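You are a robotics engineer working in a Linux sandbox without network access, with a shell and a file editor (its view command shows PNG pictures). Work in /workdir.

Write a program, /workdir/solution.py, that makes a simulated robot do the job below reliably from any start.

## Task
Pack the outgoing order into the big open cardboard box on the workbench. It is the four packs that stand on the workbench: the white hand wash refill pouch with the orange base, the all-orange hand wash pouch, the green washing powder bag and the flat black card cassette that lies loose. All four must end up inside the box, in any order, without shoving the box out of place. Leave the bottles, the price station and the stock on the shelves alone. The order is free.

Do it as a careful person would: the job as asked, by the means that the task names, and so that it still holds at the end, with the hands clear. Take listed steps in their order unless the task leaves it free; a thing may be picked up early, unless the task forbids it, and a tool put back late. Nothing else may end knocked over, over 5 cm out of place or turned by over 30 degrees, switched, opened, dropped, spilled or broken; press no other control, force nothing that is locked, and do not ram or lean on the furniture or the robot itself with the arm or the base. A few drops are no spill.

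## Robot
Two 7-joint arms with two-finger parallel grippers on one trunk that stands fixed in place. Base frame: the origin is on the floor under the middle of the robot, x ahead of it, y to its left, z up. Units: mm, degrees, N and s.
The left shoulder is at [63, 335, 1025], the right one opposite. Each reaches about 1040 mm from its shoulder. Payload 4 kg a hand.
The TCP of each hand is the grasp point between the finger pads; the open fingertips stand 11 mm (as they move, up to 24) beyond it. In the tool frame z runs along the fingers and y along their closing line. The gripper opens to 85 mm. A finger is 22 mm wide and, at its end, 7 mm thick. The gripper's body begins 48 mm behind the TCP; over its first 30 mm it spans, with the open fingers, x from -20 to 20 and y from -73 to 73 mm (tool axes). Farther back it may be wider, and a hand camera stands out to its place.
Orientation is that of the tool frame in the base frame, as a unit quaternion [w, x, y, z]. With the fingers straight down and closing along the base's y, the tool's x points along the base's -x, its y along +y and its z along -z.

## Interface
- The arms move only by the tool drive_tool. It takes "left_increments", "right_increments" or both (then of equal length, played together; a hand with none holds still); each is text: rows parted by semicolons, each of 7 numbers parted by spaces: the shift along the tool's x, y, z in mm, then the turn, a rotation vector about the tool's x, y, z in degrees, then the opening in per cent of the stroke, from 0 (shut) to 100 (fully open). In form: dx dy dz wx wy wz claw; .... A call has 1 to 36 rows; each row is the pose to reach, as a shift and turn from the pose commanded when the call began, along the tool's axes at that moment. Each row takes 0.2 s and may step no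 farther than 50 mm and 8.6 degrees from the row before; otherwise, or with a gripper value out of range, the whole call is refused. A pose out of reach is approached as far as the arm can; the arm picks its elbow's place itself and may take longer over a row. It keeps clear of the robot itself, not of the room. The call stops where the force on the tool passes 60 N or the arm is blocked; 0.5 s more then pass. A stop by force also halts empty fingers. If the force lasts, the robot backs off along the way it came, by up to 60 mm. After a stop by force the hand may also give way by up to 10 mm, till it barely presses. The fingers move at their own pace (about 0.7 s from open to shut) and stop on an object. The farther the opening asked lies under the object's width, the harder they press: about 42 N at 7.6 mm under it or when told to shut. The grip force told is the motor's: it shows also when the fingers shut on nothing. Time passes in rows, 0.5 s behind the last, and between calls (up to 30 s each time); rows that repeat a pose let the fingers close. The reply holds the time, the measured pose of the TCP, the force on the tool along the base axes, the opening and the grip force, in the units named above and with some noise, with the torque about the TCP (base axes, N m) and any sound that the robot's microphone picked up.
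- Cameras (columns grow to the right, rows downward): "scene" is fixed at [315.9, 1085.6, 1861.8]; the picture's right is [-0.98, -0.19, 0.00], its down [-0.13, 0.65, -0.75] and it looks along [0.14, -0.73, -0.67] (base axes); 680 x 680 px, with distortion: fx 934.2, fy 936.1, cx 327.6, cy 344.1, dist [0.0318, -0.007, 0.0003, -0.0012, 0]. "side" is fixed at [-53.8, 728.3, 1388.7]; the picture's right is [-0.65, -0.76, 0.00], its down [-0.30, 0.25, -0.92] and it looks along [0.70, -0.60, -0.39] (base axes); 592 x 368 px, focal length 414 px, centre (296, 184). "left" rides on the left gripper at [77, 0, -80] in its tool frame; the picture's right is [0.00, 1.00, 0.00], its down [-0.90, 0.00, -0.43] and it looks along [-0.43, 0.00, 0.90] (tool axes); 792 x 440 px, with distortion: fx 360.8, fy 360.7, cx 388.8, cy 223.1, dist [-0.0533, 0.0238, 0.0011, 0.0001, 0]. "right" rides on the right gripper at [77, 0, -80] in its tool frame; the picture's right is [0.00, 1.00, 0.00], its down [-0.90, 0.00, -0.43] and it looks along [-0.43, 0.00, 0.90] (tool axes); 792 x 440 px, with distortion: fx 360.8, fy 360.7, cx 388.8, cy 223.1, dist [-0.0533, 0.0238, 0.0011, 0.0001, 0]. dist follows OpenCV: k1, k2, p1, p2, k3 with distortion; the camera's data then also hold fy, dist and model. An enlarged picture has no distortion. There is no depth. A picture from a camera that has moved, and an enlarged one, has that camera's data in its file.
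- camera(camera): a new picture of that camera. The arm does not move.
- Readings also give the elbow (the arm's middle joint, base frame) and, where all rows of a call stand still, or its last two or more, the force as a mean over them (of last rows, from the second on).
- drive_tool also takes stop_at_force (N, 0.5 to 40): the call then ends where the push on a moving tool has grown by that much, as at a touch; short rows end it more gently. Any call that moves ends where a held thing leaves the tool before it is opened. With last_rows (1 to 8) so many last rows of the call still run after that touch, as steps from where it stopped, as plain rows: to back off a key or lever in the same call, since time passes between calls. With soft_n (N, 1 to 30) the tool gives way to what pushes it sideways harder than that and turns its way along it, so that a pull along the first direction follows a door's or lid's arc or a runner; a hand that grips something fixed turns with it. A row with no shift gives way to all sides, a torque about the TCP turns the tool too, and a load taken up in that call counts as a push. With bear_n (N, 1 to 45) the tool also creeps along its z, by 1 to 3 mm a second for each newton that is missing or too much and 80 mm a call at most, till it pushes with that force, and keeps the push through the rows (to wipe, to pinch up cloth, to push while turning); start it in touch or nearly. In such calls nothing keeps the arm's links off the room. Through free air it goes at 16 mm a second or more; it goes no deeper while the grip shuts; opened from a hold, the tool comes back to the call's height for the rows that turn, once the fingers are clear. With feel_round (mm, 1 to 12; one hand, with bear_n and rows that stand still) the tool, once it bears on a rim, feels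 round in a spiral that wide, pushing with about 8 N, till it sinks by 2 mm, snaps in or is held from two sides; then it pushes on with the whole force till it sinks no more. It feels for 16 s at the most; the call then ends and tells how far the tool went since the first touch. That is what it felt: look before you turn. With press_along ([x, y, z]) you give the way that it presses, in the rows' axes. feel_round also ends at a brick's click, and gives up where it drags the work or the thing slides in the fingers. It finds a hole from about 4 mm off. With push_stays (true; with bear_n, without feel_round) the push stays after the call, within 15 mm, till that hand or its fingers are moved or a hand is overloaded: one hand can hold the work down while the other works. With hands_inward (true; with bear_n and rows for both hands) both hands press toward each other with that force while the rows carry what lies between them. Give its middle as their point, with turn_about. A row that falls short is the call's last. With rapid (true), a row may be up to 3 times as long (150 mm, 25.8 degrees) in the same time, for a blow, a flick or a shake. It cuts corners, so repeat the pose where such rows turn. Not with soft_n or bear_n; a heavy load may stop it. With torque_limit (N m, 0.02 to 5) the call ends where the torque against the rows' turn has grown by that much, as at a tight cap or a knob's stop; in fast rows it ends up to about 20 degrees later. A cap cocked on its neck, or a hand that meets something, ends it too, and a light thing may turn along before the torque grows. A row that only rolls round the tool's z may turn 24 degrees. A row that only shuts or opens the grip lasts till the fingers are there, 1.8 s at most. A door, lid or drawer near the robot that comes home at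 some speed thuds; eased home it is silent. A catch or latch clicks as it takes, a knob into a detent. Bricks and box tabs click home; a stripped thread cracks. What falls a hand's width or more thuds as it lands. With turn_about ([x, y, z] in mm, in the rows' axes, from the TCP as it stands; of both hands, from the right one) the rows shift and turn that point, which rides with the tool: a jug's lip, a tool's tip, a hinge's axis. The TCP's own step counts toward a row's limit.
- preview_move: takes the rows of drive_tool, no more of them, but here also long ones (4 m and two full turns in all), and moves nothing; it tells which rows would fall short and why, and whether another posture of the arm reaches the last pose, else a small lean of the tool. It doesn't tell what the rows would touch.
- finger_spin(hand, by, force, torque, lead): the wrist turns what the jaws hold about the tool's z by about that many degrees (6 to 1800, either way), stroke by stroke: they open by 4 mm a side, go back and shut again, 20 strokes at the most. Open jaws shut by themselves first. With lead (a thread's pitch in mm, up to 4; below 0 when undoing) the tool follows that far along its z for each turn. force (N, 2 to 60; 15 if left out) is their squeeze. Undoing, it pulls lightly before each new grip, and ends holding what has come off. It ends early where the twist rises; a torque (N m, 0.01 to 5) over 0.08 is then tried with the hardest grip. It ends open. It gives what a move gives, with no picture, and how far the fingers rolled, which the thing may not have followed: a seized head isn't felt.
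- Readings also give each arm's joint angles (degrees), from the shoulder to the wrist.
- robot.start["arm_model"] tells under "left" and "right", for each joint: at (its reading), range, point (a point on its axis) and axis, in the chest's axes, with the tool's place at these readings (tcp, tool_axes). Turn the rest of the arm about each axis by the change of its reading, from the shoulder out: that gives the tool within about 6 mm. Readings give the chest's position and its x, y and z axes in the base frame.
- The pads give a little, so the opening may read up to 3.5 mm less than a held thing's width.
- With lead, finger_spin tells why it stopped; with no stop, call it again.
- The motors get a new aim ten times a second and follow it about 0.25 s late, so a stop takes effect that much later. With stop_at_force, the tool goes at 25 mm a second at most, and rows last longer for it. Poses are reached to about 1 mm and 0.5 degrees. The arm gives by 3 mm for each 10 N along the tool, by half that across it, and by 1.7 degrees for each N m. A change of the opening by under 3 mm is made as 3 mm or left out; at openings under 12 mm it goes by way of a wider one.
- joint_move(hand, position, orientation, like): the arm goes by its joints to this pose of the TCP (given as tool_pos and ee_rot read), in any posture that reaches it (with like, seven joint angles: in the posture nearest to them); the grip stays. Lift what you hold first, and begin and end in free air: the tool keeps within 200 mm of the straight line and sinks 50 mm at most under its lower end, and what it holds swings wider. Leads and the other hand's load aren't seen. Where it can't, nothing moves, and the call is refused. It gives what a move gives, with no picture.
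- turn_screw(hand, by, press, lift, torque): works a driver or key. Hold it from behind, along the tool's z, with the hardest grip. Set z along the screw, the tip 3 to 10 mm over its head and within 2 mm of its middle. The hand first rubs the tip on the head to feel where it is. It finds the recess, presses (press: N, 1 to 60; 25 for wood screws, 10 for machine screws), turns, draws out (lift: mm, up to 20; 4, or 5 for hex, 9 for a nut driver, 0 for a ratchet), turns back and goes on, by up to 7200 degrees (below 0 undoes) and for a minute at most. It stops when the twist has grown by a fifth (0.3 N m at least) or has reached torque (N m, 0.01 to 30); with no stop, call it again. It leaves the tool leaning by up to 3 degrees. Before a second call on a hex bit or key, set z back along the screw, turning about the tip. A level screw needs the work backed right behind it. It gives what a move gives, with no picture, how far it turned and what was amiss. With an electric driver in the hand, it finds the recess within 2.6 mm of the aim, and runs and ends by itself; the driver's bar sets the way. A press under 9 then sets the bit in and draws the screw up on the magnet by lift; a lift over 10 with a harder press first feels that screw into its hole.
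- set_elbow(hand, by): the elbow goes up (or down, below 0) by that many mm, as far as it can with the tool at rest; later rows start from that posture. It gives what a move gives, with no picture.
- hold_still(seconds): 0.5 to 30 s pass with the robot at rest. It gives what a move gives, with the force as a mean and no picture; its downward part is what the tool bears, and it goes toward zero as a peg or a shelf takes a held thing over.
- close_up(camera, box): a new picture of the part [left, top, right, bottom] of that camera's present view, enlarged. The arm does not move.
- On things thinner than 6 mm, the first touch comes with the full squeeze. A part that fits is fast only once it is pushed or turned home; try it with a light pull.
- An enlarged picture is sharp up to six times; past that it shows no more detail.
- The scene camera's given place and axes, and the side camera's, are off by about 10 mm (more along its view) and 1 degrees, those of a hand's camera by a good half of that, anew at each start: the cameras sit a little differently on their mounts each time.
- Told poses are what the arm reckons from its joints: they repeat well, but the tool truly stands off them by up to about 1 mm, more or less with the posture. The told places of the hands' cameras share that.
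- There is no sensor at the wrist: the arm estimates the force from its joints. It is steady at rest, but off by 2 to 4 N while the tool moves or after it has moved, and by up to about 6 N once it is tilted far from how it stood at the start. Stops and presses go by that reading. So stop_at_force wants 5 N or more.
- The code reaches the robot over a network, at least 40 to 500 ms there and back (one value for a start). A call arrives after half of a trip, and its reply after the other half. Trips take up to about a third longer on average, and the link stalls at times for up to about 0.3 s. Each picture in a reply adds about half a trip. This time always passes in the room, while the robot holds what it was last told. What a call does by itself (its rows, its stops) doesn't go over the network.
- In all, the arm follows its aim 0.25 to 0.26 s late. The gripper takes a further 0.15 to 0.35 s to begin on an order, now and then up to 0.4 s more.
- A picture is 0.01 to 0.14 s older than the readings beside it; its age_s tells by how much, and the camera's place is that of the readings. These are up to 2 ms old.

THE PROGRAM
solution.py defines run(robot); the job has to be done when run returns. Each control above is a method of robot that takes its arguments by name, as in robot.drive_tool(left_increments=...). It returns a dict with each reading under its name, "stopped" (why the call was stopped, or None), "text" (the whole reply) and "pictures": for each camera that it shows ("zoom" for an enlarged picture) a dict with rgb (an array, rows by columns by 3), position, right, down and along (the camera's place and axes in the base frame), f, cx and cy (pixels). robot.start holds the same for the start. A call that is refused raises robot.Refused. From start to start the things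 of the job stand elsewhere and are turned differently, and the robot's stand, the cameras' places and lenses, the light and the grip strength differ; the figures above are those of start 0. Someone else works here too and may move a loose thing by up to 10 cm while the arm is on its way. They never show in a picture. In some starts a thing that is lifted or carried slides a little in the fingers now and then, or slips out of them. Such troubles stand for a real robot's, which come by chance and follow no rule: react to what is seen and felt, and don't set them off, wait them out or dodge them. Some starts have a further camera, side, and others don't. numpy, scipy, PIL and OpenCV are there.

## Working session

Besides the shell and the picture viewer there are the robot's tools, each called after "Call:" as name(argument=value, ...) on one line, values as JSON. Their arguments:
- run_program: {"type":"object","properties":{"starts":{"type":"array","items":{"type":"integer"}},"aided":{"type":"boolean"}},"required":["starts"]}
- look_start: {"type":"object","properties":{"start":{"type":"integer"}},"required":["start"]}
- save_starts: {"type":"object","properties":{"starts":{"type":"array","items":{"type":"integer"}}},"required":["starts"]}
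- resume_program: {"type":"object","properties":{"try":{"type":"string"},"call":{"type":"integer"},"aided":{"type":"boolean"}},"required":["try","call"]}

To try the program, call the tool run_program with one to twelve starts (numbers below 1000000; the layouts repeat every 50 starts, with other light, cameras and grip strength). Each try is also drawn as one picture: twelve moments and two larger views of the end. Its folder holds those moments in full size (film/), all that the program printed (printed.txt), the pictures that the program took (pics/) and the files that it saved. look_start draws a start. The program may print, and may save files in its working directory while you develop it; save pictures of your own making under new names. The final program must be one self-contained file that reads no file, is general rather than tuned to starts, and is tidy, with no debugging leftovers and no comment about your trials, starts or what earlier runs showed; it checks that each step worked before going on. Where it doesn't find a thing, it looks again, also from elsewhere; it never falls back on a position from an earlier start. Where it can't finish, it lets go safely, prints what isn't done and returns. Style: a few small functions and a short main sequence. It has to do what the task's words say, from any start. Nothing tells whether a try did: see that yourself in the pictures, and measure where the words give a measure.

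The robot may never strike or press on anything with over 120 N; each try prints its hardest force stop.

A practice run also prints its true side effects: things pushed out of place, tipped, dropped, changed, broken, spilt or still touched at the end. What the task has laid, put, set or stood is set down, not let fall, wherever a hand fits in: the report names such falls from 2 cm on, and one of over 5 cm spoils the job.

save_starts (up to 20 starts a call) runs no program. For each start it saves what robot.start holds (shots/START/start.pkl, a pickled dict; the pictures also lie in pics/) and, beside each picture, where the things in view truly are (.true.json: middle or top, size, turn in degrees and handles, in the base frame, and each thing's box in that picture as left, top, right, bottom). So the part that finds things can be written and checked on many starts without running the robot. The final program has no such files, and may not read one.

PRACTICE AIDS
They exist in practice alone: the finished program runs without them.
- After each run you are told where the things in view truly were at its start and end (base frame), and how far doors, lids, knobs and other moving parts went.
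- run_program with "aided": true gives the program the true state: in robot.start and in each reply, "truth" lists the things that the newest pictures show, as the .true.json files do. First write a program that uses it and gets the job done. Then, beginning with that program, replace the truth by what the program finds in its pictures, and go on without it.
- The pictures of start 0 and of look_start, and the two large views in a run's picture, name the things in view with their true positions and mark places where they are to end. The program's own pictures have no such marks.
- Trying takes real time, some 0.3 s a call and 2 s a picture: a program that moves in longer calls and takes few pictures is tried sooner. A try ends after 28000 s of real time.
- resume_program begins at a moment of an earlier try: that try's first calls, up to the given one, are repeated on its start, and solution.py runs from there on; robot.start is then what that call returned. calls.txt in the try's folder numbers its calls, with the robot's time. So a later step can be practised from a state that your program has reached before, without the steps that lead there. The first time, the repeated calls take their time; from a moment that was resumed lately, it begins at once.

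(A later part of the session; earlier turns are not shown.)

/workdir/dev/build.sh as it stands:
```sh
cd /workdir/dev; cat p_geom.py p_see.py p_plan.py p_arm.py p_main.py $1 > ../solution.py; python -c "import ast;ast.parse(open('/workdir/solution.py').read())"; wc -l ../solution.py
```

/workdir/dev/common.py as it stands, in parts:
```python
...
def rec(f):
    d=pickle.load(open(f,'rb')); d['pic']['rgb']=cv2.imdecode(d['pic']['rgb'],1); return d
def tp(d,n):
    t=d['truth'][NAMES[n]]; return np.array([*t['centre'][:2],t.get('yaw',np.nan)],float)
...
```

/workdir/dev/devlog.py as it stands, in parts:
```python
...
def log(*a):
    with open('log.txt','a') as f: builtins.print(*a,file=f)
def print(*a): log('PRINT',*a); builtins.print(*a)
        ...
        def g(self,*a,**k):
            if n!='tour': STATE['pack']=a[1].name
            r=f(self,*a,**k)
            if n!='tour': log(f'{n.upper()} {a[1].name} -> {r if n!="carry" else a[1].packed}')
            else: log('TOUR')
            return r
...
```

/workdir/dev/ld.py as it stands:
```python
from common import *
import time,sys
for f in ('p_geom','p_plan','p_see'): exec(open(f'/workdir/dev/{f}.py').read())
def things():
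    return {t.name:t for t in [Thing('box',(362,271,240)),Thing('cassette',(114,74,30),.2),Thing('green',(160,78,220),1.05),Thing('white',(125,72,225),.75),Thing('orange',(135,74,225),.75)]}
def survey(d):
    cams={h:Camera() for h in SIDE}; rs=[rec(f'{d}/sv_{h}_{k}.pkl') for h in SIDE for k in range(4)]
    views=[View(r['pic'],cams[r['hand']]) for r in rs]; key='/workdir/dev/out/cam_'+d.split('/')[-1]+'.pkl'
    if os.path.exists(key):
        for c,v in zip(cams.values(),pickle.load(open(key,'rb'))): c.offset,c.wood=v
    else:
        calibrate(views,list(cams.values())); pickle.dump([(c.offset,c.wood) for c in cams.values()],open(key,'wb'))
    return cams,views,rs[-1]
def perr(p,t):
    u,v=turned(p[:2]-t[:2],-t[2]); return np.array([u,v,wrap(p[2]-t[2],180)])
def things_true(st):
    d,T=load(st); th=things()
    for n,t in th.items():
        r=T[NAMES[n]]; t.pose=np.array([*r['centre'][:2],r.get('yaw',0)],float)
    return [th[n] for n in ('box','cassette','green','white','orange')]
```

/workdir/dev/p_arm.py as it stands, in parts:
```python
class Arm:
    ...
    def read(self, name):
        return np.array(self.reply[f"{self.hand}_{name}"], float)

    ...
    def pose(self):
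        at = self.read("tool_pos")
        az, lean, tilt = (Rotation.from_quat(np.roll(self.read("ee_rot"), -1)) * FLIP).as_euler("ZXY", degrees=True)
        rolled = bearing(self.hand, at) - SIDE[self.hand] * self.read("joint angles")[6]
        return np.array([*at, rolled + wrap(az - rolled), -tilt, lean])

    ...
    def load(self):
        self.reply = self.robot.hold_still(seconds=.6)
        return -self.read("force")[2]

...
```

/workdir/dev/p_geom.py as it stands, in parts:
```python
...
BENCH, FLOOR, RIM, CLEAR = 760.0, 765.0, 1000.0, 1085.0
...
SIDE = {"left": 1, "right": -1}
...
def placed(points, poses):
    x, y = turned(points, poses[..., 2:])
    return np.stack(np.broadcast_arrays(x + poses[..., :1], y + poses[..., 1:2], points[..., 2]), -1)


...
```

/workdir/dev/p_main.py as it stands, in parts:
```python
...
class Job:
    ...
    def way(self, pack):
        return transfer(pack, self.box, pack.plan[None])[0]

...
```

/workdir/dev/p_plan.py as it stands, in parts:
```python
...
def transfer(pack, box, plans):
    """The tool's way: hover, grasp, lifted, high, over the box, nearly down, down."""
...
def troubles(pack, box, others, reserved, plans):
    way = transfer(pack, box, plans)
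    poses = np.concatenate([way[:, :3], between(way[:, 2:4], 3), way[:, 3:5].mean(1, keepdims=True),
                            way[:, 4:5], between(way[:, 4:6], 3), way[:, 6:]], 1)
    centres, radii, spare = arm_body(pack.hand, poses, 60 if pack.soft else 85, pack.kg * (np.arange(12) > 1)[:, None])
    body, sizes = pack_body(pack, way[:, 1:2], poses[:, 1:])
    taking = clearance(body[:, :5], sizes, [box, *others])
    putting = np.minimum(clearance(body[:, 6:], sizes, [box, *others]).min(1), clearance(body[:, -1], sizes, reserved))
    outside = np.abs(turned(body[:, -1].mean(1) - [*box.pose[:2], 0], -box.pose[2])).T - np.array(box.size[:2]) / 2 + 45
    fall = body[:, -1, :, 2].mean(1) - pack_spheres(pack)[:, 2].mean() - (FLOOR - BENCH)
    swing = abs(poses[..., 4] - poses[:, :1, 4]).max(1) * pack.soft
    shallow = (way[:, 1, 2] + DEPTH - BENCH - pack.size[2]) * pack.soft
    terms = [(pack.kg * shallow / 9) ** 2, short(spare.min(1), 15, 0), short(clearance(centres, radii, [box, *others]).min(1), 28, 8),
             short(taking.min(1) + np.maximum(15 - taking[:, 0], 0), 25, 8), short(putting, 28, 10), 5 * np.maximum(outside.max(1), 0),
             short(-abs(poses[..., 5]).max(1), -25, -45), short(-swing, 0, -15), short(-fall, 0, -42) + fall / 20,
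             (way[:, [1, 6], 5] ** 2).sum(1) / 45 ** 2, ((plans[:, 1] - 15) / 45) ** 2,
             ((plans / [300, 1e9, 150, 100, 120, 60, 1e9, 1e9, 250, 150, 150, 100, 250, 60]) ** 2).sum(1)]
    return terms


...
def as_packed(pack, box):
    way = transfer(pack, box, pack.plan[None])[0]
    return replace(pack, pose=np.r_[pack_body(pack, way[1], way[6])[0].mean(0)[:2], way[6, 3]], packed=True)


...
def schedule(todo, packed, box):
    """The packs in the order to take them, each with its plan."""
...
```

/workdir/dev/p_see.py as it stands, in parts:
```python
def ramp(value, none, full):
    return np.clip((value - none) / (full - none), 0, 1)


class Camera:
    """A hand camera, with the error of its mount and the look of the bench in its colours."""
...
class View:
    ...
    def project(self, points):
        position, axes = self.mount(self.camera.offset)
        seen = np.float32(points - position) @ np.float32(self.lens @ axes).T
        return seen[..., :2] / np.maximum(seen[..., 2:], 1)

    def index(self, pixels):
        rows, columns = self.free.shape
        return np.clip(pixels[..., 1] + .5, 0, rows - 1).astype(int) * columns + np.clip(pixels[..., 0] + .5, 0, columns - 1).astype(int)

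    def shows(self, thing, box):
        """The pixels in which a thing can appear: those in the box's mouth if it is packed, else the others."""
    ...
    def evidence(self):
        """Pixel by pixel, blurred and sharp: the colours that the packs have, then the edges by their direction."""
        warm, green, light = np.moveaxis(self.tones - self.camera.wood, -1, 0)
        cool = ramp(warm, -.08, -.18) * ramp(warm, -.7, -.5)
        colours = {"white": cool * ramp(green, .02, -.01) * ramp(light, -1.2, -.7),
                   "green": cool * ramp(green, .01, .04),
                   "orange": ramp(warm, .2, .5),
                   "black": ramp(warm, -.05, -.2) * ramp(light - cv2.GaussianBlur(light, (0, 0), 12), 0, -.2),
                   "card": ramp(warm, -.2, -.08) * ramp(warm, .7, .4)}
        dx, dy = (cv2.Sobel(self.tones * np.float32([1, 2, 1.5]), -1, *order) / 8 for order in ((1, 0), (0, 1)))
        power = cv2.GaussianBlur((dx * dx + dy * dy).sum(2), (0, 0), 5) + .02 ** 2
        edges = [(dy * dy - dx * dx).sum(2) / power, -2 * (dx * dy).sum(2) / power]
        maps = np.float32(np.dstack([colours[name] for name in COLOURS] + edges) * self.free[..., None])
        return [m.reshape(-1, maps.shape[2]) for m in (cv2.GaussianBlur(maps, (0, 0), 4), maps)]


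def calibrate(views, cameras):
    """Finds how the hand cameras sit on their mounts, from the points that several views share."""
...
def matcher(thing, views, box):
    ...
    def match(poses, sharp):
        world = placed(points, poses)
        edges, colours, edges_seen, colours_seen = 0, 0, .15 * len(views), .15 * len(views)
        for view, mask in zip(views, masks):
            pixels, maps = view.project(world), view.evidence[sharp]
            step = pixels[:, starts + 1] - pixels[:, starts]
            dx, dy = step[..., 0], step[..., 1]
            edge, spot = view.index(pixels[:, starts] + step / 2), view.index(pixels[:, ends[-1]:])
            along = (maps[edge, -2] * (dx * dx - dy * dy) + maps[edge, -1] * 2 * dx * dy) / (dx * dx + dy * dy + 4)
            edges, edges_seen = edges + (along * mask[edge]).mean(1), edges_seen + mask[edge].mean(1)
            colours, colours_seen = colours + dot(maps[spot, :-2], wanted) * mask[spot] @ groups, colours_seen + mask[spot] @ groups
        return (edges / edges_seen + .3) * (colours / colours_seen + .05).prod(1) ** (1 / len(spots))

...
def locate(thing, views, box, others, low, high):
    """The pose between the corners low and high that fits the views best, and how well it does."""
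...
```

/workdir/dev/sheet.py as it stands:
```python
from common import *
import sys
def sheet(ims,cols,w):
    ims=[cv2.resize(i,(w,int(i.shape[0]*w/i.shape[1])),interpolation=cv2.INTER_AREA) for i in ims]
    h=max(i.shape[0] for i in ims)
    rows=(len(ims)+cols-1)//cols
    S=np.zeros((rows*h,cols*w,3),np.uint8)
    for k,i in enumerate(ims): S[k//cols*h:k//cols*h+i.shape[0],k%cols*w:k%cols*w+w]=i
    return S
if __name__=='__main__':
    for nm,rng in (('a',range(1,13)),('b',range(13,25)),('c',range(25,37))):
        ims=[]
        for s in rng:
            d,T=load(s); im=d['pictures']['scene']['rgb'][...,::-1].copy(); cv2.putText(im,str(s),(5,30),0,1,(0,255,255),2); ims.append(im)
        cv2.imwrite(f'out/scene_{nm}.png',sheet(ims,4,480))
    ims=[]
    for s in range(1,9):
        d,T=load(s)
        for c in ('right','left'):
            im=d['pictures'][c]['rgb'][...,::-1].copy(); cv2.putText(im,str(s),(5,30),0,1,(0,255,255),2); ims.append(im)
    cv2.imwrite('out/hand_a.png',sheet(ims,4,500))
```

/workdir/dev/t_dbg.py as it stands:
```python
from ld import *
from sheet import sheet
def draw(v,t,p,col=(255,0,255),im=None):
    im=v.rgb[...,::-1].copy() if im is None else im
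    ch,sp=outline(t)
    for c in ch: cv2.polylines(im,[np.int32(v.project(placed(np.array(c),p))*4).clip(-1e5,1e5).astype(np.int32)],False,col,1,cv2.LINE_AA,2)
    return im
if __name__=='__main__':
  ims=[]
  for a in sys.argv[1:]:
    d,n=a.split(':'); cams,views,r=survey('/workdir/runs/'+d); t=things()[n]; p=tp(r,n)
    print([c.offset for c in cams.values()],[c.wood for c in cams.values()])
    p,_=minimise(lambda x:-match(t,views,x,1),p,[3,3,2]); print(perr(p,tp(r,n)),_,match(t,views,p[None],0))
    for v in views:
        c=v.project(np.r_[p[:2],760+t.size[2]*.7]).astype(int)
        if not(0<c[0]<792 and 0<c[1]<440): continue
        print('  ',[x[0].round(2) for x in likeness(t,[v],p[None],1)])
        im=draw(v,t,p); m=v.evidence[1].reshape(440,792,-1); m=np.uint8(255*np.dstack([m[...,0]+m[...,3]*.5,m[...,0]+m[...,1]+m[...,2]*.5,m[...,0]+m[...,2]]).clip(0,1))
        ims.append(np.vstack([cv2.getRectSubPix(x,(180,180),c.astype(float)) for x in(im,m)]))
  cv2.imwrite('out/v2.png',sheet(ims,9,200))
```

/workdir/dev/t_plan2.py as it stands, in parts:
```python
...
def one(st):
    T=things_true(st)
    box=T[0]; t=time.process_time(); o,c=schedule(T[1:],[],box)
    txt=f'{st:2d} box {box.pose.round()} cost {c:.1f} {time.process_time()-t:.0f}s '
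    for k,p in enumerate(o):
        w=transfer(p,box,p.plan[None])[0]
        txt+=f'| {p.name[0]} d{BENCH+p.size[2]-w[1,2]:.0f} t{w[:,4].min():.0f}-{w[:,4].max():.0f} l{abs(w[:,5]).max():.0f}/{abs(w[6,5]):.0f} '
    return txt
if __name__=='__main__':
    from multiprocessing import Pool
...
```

```bash
cd /workdir/dev; export OMP_NUM_THREADS=1; python - <<'E'
s=open('p_plan.py').read()
s=s.replace("""             (way[:, [1, 6], 5] ** 2).sum(1) / 45 ** 2, ((plans[:, 1] - 15) / 45) ** 2,""","""             ((way[:, [1, 6], 5] / [35, 11]) ** 2).sum(1) * pack.soft, ((plans[:, 1] - 15) / 45) ** 2,""")
open('p_plan.py','w').write(s)
E
cat > t_plan3.py <<'E'
import sys,time
from ld import *
N='shallow spare hand taking putting outside lean swing fall lean2 tilt reg'.split()
def one(st):
    T=things_true(st)
    box=T[0]; t=time.process_time(); o,c=schedule(T[1:],[],box)
    txt=f'{st:2d} box {box.pose.round()} cost {c:.1f} {time.process_time()-t:.0f}s\n'
    spots=[as_packed(p,box) for p in o]
    for k,p in enumerate(o):
        w=transfer(p,box,p.plan[None])[0]
        tr=troubles(p,box,spots[:k]+o[k+1:],spots[k+1:],p.plan[None])
        txt+=f'    {p.name[0]} d{BENCH+p.size[2]-w[1,2]:.0f} t{w[[1,3,4,6],4].round()} l{w[[1,3,4,6],5].round()} uv{p.plan[6:8].round()} drop{max(p.plan[11],0):.0f} '+' '.join(f'{n}={x[0]:.1f}' for n,x in zip(N,tr) if x[0]>.5)+'\n'
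    return txt[:-1].replace('.]',']').replace('. ',' ')
if __name__=='__main__':
    from multiprocessing import Pool
    L=list(map(int,sys.argv[1:])) or range(40)
    with Pool(2) as P:
        for r in P.imap(one,L): print(r,flush=True)
E
time python t_plan3.py 8 15 22 24 31 35 38 14
```

```text
 8 box [869  80 -97] cost 6.8 33s
    c d6 t[18 11 49 31] l[ -0 -14  -0   0] uv[11 34] drop8 hand=0.9 putting=0.8 fall=1.1
    g d38 t[26 23 39 38] l[ -2 -15   3   3] uv[-110  -40] drop34 shallow=1.1 spare=1.0 hand=0.8 putting=0.6 swing=0.8 fall=2.3
    w d36 t[29 31 38 32] l[ 3  0 -4 -3] uv[103 -44] drop9 shallow=0.8 spare=0.6 hand=0.8 putting=0.7 fall=0.5
    o d32 t[34 33 47 42] l[ 0 -1  1  1] uv[ 22 -63] drop31 shallow=1.6 spare=0.7 hand=0.6 putting=0.7 swing=0.8 fall=2.1
15 box [888  71 -87] cost 7.6 33s
    c d6 t[22 17 43 35] l[-0  9  3  0] uv[-32  33] drop10 spare=0.6 hand=0.8 putting=0.7 fall=1.2
    g d38 t[26 35 39 36] l[-3 -6  7  6] uv[-107  -49] drop34 shallow=1.1 spare=1.0 swing=0.7 fall=2.4
    w d33 t[33 32 42 37] l[-13 -23  -8  -7] uv[116 -51] drop22 shallow=1.4 spare=0.6 hand=0.8 putting=0.9 fall=1.4 lean2=0.6
    o d31 t[35 33 49 44] l[-4 -2 -2 -2] uv[ 37 -60] drop34 shallow=1.7 spare=0.7 hand=0.6 putting=0.9 swing=0.9 fall=2.4
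22 box [863  28  29] cost 6.6 28s
    c d6 t[25 25 41 34] l[-0  5 -1  0] uv[ 10 -33] drop0 putting=0.5
    g d40 t[23 25 33 33] l[ 6  8 -1 -1] uv[-100   32] drop19 shallow=0.6 hand=0.8 putting=0.9 fall=1.2
    w d32 t[34 35 46 46] l[2 4 7 7] uv[-19  66] drop19 shallow=1.5 spare=1.0 hand=0.9 putting=0.7 swing=0.7 fall=1.2
    o d35 t[31 31 40 32] l[-0  9 -8 -6] uv[-90 -81] drop33 shallow=1.1 hand=0.9 putting=0.6 fall=2.2
24 box [ 912   29 -157] cost 12.1 32s
    c d6 t[28 27 45 38] l[ 0 -1 -1  0] uv[ 4 18] drop17 spare=0.5 hand=1.0 putting=0.8 fall=1.6
    g d28 t[39 48 48 51] l[ 0 11  1  0] uv[ 52 -69] drop42 shallow=4.9 spare=1.0 hand=1.0 putting=6.4 swing=0.6 fall=3.1
    w d33 t[33 32 44 42] l[ 5  4 -8 -7] uv[94 84] drop37 shallow=1.4 hand=0.9 putting=0.7 swing=0.5 fall=2.6
    o d34 t[32 23 46 36] l[ 1 -0 -4 -3] uv[100   7] drop28 shallow=1.2 putting=0.9 swing=0.9 fall=1.8
31 box [829 -27  79] cost 6.7 28s
    c d6 t[28 28 41 31] l[0 1 3 0] uv[ 85 -45] drop0 hand=1.6 putting=13.9
    g d38 t[26 28 39 36] l[-3 12  8  6] uv[64 49] drop33 shallow=1.1 spare=0.8 hand=0.5 putting=0.5 swing=0.7 fall=2.3
    w d43 t[18 20 23 12] l[-1 -7 22  4] uv[-104   59] drop0 
    o d33 t[32 32 45 34] l[ -1  -2 -10  -7] uv[-101  -61] drop5 shallow=1.3 spare=1.0 hand=0.7 swing=0.7
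35 box [857  99   0] cost 6.4 29s
    c d6 t[31 32 38 30] l[ 0  9 -0  0] uv[43  6] drop0 putting=2.6
    g d38 t[26 33 33 25] l[14 18  2  4] uv[-79  67] drop14 shallow=1.1 hand=0.8 putting=0.7 fall=0.8
    w d33 t[33 40 46 43] l[-1 -1 -6 -6] uv[-34 -68] drop27 shallow=1.4 hand=0.9 putting=0.6 swing=0.7 fall=1.8
    o d34 t[31 34 42 29] l[ 4 -5 -1 -0] uv[-105  -24] drop15 shallow=1.1 putting=0.6 swing=0.6 fall=0.9
38 box [917  77  75] cost 24.3 52s
    w d31 t[35 39 47 41] l[-0 -5 -0 -0] uv[-82  65] drop27 shallow=1.8 spare=0.9 hand=0.8 putting=2.3 swing=0.6 fall=1.7
    o d23 t[44 48 56 53] l[ 2 -0 -1 -1] uv[-122   -1] drop40 shallow=3.9 spare=1.0 hand=0.8 putting=1.0 swing=0.6 fall=3.0
    g d25 t[43 45 52 52] l[ -8 -19 -17 -17] uv[51 51] drop42 shallow=6.7 spare=8.8 hand=1.0 putting=1.0 fall=3.1 lean2=2.5
    c d6 t[ 2 13 59 51] l[ 0  5 -0  0] uv[ -9 -79] drop5 spare=3.3 hand=17.2 fall=2.8 reg=0.6
14 box [724 135 -85] cost 2.8 6s
    c d6 t[13 12 16 14] l[ 0 -3  0  0] uv[102 -37] drop0 putting=0.6
    g d45 t[15 18 20 12] l[-18 -27   5   3] uv[-90  30] drop0 
    w d37 t[27 28 39 39] l[ 0 -0  0  0] uv[35 37] drop0 shallow=0.7 swing=0.6
    o d39 t[25 22 36 25] l[ 2  4 -1 -1] uv[-14 -54] drop14 swing=0.6 fall=0.8
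real	2m24.545s
user	3m44.324s
sys	0m17.559s
```

```bash
cd /workdir/dev; export OMP_NUM_THREADS=1; cat >> ld.py <<'E'
def full(d):
    """cameras and first-tour views of a full run, with true things"""
    cams={h:Camera() for h in SIDE}; st=pickle.load(open(d+'/v000_start.pkl','rb'))
    rs=[rec(f) for f in sorted(glob.glob(d+'/v*_tour.pkl'))[:8]]
    views=[View(st[h]|{'rgb':cv2.imdecode(st[h]['rgb'],1)},cams[h]) for h in SIDE]+[View(r['pic'],cams[r['hand']]) for r in rs]
    later=pickle.load(open(sorted(glob.glob(d+'/v*_spot.pkl'))[0],'rb'))
    key='/workdir/dev/out/cam2_'+d.split('/')[-1]+'.pkl'
    if os.path.exists(key):
        for c,v in zip(cams.values(),pickle.load(open(key,'rb'))): c.__dict__.update(v)
    else:
        calibrate(views,list(cams.values())); pickle.dump([c.__dict__ for c in cams.values()],open(key,'wb'))
    T=things()
    for n,t in T.items(): t.pose=tp(rs[-1],n)
    return cams,views,T
def fulls(*runs): return sorted(os.path.dirname(f) for r in runs for f in glob.glob(f'/workdir/runs/{r}*/v008_tour.pkl'))
E
cat > t_col2.py <<'E'
from ld import *
def one(d):
    cams,views,T=full(d); txt=''
    for h,c in cams.items():
        vs=[v for v in views if v.camera is c]
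        allt=np.vstack([v.tones[v.free>0][::50] for v in vs]); allt=allt[allt[:,2]>3.3]
        txt+=f'{d[-11:]} {h[0]} wood {c.wood.round(2).tolist()} warm% {(np.percentile(allt[:,0],[2,10,25,98])-c.wood[0]).round(2).tolist()}'
        for n,zs in (('white',(-10,-110,-205)),('orange',(-10,-110,-205)),('green',(-10,-200))):
            t=T[n]
            if t.hand!=h: continue
            for z in zs:
                P=placed(np.array([(x,0,BENCH+t.size[2]+z) for x in np.linspace(-45,45,10)]),t.pose); o=[]
                for v in vs:
                    i=v.index(v.project(P)); i=i[v.shows(t,T['box'])[i]>0]; o+=list(v.tones.reshape(-1,3)[i]-c.wood)
                if o: txt+=f' {n[0]}{z}:'+','.join(f'{x:.2f}' for x in np.median(o,0))
        txt+='\n'
    return txt
from multiprocessing import Pool
with Pool(2) as P: R=''.join(P.imap(one,fulls('030','031','045'))).split('\n')
print('\n'.join(l for l in R if ' r wood' in l))
E
python t_col2.py
```

```text
/030_start0 r wood [0.4000000059604645, 0.029999999329447746, 4.650000095367432] warm% [-1.17, -0.51, -0.38, 1.15] w-10:-0.27,-0.03,0.47 w-110:0.24,0.02,0.31 w-205:0.91,0.19,-0.04 o-10:0.87,0.12,-0.35 o-110:0.99,0.20,-0.64 o-205:0.73,-0.01,-0.58
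/030_start1 r wood [0.3400000035762787, 0.03999999910593033, 4.599999904632568] warm% [-1.04, -0.5, -0.33, 0.94] w-10:-0.30,-0.04,0.01 w-110:-0.27,-0.04,0.15 w-205:-0.23,-0.03,0.13 o-10:0.65,0.06,-0.11 o-110:0.94,0.17,-0.51 o-205:0.93,0.05,-0.48
/031_start2 r wood [0.27000001072883606, 0.05000000074505806, 4.710000038146973] warm% [-1.12, -0.55, -0.36, 1.04] w-10:-0.28,-0.03,0.32 w-110:0.26,0.05,0.06 w-205:0.72,0.07,-0.23 o-10:0.12,-0.01,0.13 o-110:1.49,0.31,-0.53 o-205:1.07,0.11,-0.43
/031_start3 r wood [0.27000001072883606, 0.029999999329447746, 4.519999980926514] warm% [-1.18, -0.57, -0.32, 1.18] w-10:-0.25,-0.03,0.43 w-110:-0.26,-0.03,0.44 w-205:-0.24,-0.03,0.43 o-10:0.28,-0.01,-0.46 o-110:0.84,0.07,-0.73 o-205:0.71,0.06,-0.63
/031_start4 r wood [0.3499999940395355, 0.019999999552965164, 4.710000038146973] warm% [-1.03, -0.52, -0.33, 1.04] w-10:-0.22,-0.04,0.19 w-110:-0.16,-0.05,0.38 w-205:-0.10,-0.03,-0.13 o-10:0.40,0.01,-0.45 o-110:0.72,0.05,-0.53 o-205:0.48,-0.01,-0.42
/031_start5 r wood [0.2800000011920929, 0.03999999910593033, 4.769999980926514] warm% [-1.06, -0.56, -0.34, 0.73] w-10:-0.29,-0.04,0.47 w-110:-0.29,-0.04,0.36 w-205:-0.23,-0.04,0.26 o-10:0.14,-0.03,-0.23 o-110:0.64,0.03,-0.45 o-205:0.77,0.05,-0.69
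/031_start6 r wood [0.33000001311302185, -0.009999999776482582, 4.809999942779541] warm% [-1.03, -0.53, -0.3, 0.7] w-10:-0.24,-0.03,0.33 w-110:-0.24,-0.03,0.35 w-205:-0.22,-0.03,0.32 o-10:0.07,-0.02,-0.17 o-110:-0.10,-0.02,0.15 o-205:0.57,0.00,-0.21
/031_start7 r wood [0.33000001311302185, 0.019999999552965164, 4.829999923706055] warm% [-1.03, -0.53, -0.36, 0.93] w-10:-0.31,-0.04,0.43 w-110:-0.31,-0.04,0.39 w-205:-0.28,-0.04,0.32 o-10:0.51,0.02,-0.61 o-110:0.96,0.08,-0.68 o-205:0.73,0.04,-0.59
/031_start8 r wood [0.30000001192092896, 0.03999999910593033, 4.860000133514404] warm% [-1.01, -0.53, -0.34, 0.72] w-10:-0.31,-0.04,0.45 w-110:-0.32,-0.04,0.47 w-205:-0.08,-0.03,-0.06 o-10:-0.04,-0.03,0.05 o-110:0.44,-0.00,-0.27 o-205:0.36,0.00,-0.58
/031_start9 r wood [0.28999999165534973, 0.009999999776482582, 4.989999771118164] warm% [-1.01, -0.5, -0.31, 0.92] w-10:-0.23,-0.02,0.27 w-110:0.20,-0.02,-0.10 w-205:0.49,0.04,-0.15 o-10:0.25,-0.02,-0.53 o-110:1.01,0.13,-0.89 o-205:0.95,0.05,-0.88
045_start15 r wood [0.3100000023841858, 0.019999999552965164, 4.730000019073486] warm% [-1.08, -0.5, -0.32, 0.6] w-10:-0.25,-0.03,0.44 w-110:-0.26,-0.03,0.39 w-205:-0.24,-0.03,0.40 o-10:0.12,-0.02,-0.29 o-110:0.07,-0.01,-0.38 o-205:0.43,-0.00,-0.46
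045_start18 r wood [0.25999999046325684, 0.029999999329447746, 4.940000057220459] warm% [-0.97, -0.51, -0.31, 0.64] w-10:-0.18,-0.03,-0.09 w-110:-0.21,-0.03,-0.01 w-205:-0.17,-0.02,-0.13 o-10:0.21,-0.01,-0.35 o-110:0.38,0.01,-0.53 o-205:0.37,-0.01,-0.41
045_start24 r wood [0.2800000011920929, 0.019999999552965164, 4.840000152587891] warm% [-1.04, -0.51, -0.33, 0.63] w-10:-0.24,-0.04,0.19 w-110:-0.23,-0.03,0.18 w-205:0.52,0.04,-0.45 o-10:0.11,-0.01,-0.20 o-110:0.98,0.12,-0.74 o-205:0.60,0.01,-0.59
045_start30 r wood [0.2800000011920929, 0.029999999329447746, 4.889999866485596] warm% [-1.01, -0.51, -0.32, 0.73] w-10:-0.25,-0.03,-0.02 w-110:-0.26,-0.03,0.13 w-205:-0.17,-0.02,-0.00 o-10:0.07,-0.02,-0.15 o-110:0.71,0.04,-0.50 o-205:0.88,0.02,-0.86
045_start35 r wood [0.3700000047683716, 0.019999999552965164, 4.789999961853027] warm% [-1.01, -0.46, -0.31, 0.92] w-10:-0.26,-0.03,-0.18 w-110:-0.21,-0.03,-0.11 w-205:1.51,0.31,-0.57 o-10:-0.03,-0.02,0.12 o-110:0.89,0.13,-0.44 o-205:0.77,0.06,-0.57
045_start38 r wood [0.14000000059604645, 0.05999999865889549, 4.670000076293945] warm% [-1.18, -0.57, -0.33, 0.97] w-10:-0.20,-0.02,-0.17 w-110:-0.13,-0.02,-0.08 w-205:0.97,0.18,-0.40 o-10:0.37,0.01,-0.53 o-110:1.01,0.11,-0.66 o-205:0.74,0.06,-0.69
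/045_start5 r wood [0.2800000011920929, 0.03999999910593033, 4.769999980926514] warm% [-1.06, -0.56, -0.34, 0.72] w-10:-0.29,-0.04,0.47 w-110:-0.29,-0.04,0.37 w-205:-0.23,-0.04,0.25 o-10:0.13,-0.03,-0.26 o-110:0.58,0.03,-0.46 o-205:0.75,0.05,-0.70
/045_start8 r wood [0.30000001192092896, 0.03999999910593033, 4.860000133514404] warm% [-1.01, -0.53, -0.34, 0.7] w-10:-0.31,-0.04,0.46 w-110:-0.32,-0.04,0.48 w-205:-0.06,-0.02,-0.11 o-10:-0.03,-0.03,0.03 o-110:0.47,0.01,-0.32 o-205:0.36,0.01,-0.60
```

```bash
cd /workdir/dev; export OMP_NUM_THREADS=1; grep "loc v2[0-5] white" ../runs/045_start30/log.txt | cut -c1-140; python - <<'E'
from t_dbg import *
d='/workdir/runs/045_start30'; cams,views,T=full(d); ims=[]
import re
for l in open(d+'/log.txt'):
    m=re.match(r'  loc v(2[0145]) white n=1 \[([^\]]*)\]',l)
    if m:
        r=rec(d+f'/v0{m[1]}_spot.pkl'); v=View(r['pic'],cams[r['hand']])
        im=draw(v,T['white'],np.array(m[2].split(),float)); ims.append(draw(v,T['white'],T['white'].pose,(0,255,0),im))
cv2.imwrite('out/v2.png',sheet(ims,2,792))
E
```

```text
  loc v20 white n=1 [ 849.4 -592.8   90.3] s=1.01 was [ 778.9 -468.3  185.6] err [-128.2  -68.7   82.3] z872
  loc v21 white n=1 [ 782.3 -470.3    9. ] s=1.72 was [ 849.4 -592.8   90.3] err [ 1.5 -5.6  1. ] z872
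  loc v22 white n=1 [ 858.9 -596.3   89.5] s=1.01 was [ 782.3 -470.3    9. ] err [-130.5  -80.1   81.5] z872
  loc v23 white n=1 [ 783.3 -472.1   11.6] s=1.80 was [ 858.9 -596.3   89.5] err [ 1.8 -7.6  3.6] z872
  loc v24 white n=1 [ 847.6 -593.3   89.9] s=1.00 was [ 783.3 -472.1   11.6] err [-128.1  -67.8   81.9] z872
  loc v25 white n=1 [ 779.2 -468.6    4.4] s=1.42 was [ 783.3 -472.1   11.6] err [-1.1 -3.5 -3.6] z872
```

View /workdir/dev/out/v2.png

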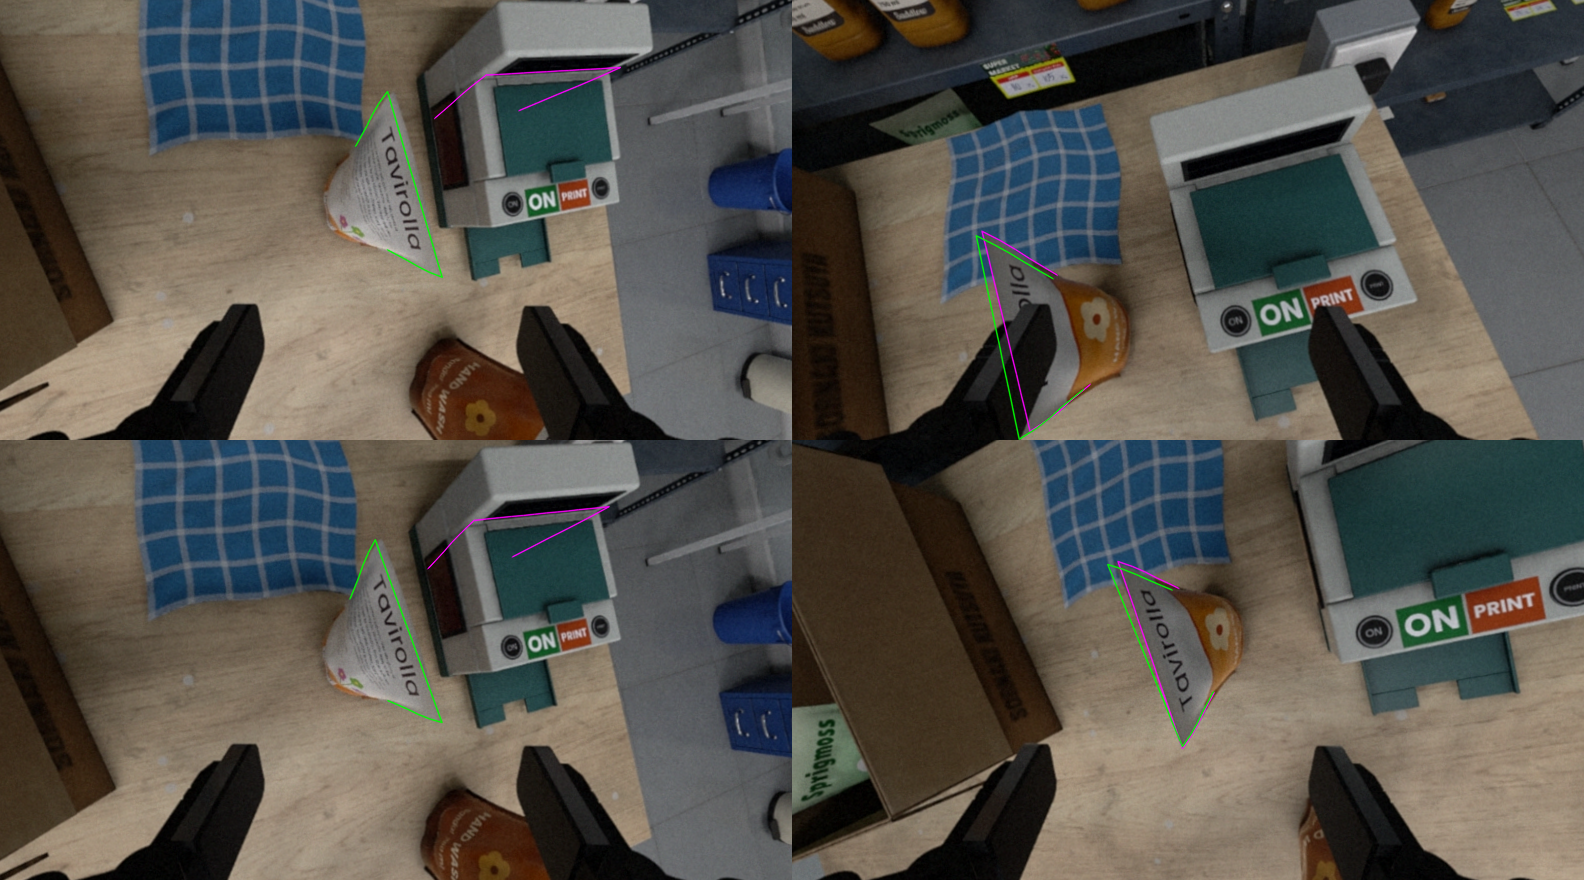

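```bash
cd /workdir/dev; export OMP_NUM_THREADS=1; cat > t_marg.py <<'E'
from ld import *
import ld
SRC=open('p_see.py').read()
VAR={'base':[], 'or':[('ramp(warm, .2, .5)','ramp(warm, .1, .35)')],
 'or+fl':[('ramp(warm, .2, .5)','ramp(warm, .1, .35)'),('colours_seen + .05','colours_seen + .12')],
 'or+cool':[('ramp(warm, .2, .5)','ramp(warm, .1, .35)'),('ramp(warm, -.08, -.18)','ramp(warm, -.06, -.14)')]}
def one(a):
    d,var=a; s=SRC
    for x,y in VAR[var]: assert x in s; s=s.replace(x,y)
    exec(s,ld.__dict__)
    cams,views,T=ld.full(d); out=[]
    for n in('white','orange','green'):
        t=T[n]; p,s=ld.locate(t,views,T['box'],[],t.pose[:2]-20,t.pose[:2]+25)
        q,f=ld.locate(t,views,T['box'],list(T.values()),(330,-720),(1000,720))
        out+=[s,f]
    return out
from multiprocessing import Pool
D=fulls('030','031','045'); D=[d for d in D if not d.endswith(('045_start5','045_start8'))]
np.set_printoptions(precision=2)
with Pool(2) as P:
    for var in sys.argv[1:] or VAR:
        R=np.array(P.map(one,[(d,var) for d in D]))
        for k,n in enumerate('wog'): print(var,n,'true',np.sort(R[:,2*k])[[0,1,2,3,8]],'false',np.sort(R[:,2*k+1])[::-1][[0,1,2,8]],'ratio',np.sort(R[:,2*k]/R[:,2*k+1])[:4],flush=True)
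E
time python t_marg.py
```

```text
base w true [0.48 0.67 0.77 0.8  1.14] false [0.49 0.49 0.44 0.41] ratio [1.31 1.87 1.93 1.94]
base o true [0.53 0.59 0.67 0.74 0.87] false [0.6  0.56 0.51 0.42] ratio [1.59 1.72 1.78 1.84]
base g true [0.82 0.96 0.96 1.1  1.28] false [0.57 0.57 0.56 0.48] ratio [1.88 1.95 2.3  2.33]
or w true [0.51 0.73 0.83 0.85 1.23] false [0.5  0.48 0.47 0.41] ratio [1.35 1.83 1.86 1.88]
or o true [0.65 0.65 0.76 0.84 0.97] false [0.65 0.61 0.61 0.45] ratio [1.52 1.62 1.64 1.79]
or g true [0.82 0.95 0.97 1.11 1.28] false [0.61 0.56 0.55 0.46] ratio [2.11 2.25 2.31 2.39]
or+fl w true [0.58 0.82 0.93 0.93 1.36] false [0.57 0.56 0.56 0.5 ] ratio [1.29 1.79 1.8  1.81]
or+fl o true [0.74 0.75 0.87 0.95 1.08] false [0.68 0.68 0.62 0.54] ratio [1.5  1.62 1.75 1.86]
or+fl g true [0.91 1.05 1.08 1.23 1.43] false [0.65 0.64 0.61 0.57] ratio [1.91 2.11 2.22 2.37]
or+cool w true [0.54 0.74 0.84 0.85 1.23] false [0.5  0.5  0.47 0.42] ratio [1.41 1.87 1.96 1.98]
or+cool o true [0.67 0.69 0.78 0.86 0.98] false [0.75 0.61 0.57 0.48] ratio [1.6  1.62 1.67 1.74]
or+cool g true [0.89 0.97 1.06 1.21 1.4 ] false [0.63 0.57 0.56 0.43] ratio [2.13 2.47 2.5  2.52]
real	7m49.523s
user	15m9.679s
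sys	0m12.174s
```

```bash
cd /workdir/dev; export OMP_NUM_THREADS=1; sed -i 's/ramp(warm, .2, .5)/ramp(warm, .1, .35)/; s/ramp(warm, -.08, -.18)/ramp(warm, -.06, -.14)/' p_see.py; cat > t_cross.py <<'E'
from ld import *
def one(d):
    cams,views,T=full(d); out=[]
    for n,at in (('white','white'),('orange','white'),('orange','orange'),('white','orange'),('white','green'),('green','green'),('green','white')):
        p=T[at].pose; out.append(locate(T[n],views,T['box'],[],p[:2]-20,p[:2]+25)[1])
    return out
from multiprocessing import Pool
D=fulls('030','031','045','047'); D=[d for d in D if not d.endswith(('045_start5','045_start8'))]
np.set_printoptions(precision=2)
print('w@w o@w o@o w@o w@g g@g g@w')
with Pool(2) as P:
    for d,r in zip(D,P.map(one,D)): print(np.array(r),d[-7:])
E
time python t_cross.py
```

```text
w@w o@w o@o w@o w@g g@g g@w
[1.62 1.51 1.03 0.74 0.28 1.24 0.17] _start0
[0.73 0.49 0.92 0.7  0.21 1.06 0.2 ] _start1
[1.32 1.08 1.2  0.92 0.15 1.21 0.15] _start2
[1.15 0.88 1.13 0.8  0.25 1.32 0.19] _start3
[0.94 0.69 1.03 0.8  0.22 0.97 0.24] _start4
[1.25 0.8  0.97 0.59 0.23 1.53 0.3 ] _start5
[1.08 0.72 0.78 0.59 0.25 1.4  0.26] _start6
[1.23 0.85 1.25 0.95 0.29 1.72 0.3 ] _start7
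[1.25 0.88 0.67 0.57 0.15 1.7  0.23] _start8
[1.44 1.18 0.96 0.68 0.19 1.24 0.15] _start9
[1.31 0.83 0.92 0.69 0.16 1.29 0.3 ] start15
[0.54 0.31 0.86 0.66 0.12 0.89 0.15] start18
[0.93 0.77 0.88 0.69 0.14 1.83 0.15] start24
[0.84 0.52 0.68 0.6  0.14 1.88 0.25] start30
[0.86 0.67 1.   0.8  0.25 1.65 0.15] start35
[1.55 1.39 1.5  0.93 0.32 1.93 0.17] start38
[0.53 0.32 0.86 0.64 0.12 0.88 0.15] start18
[1.12 0.76 0.91 0.67 0.16 1.9  0.25] start22
real	1m25.792s
user	2m40.406s
sys	0m2.670s
```

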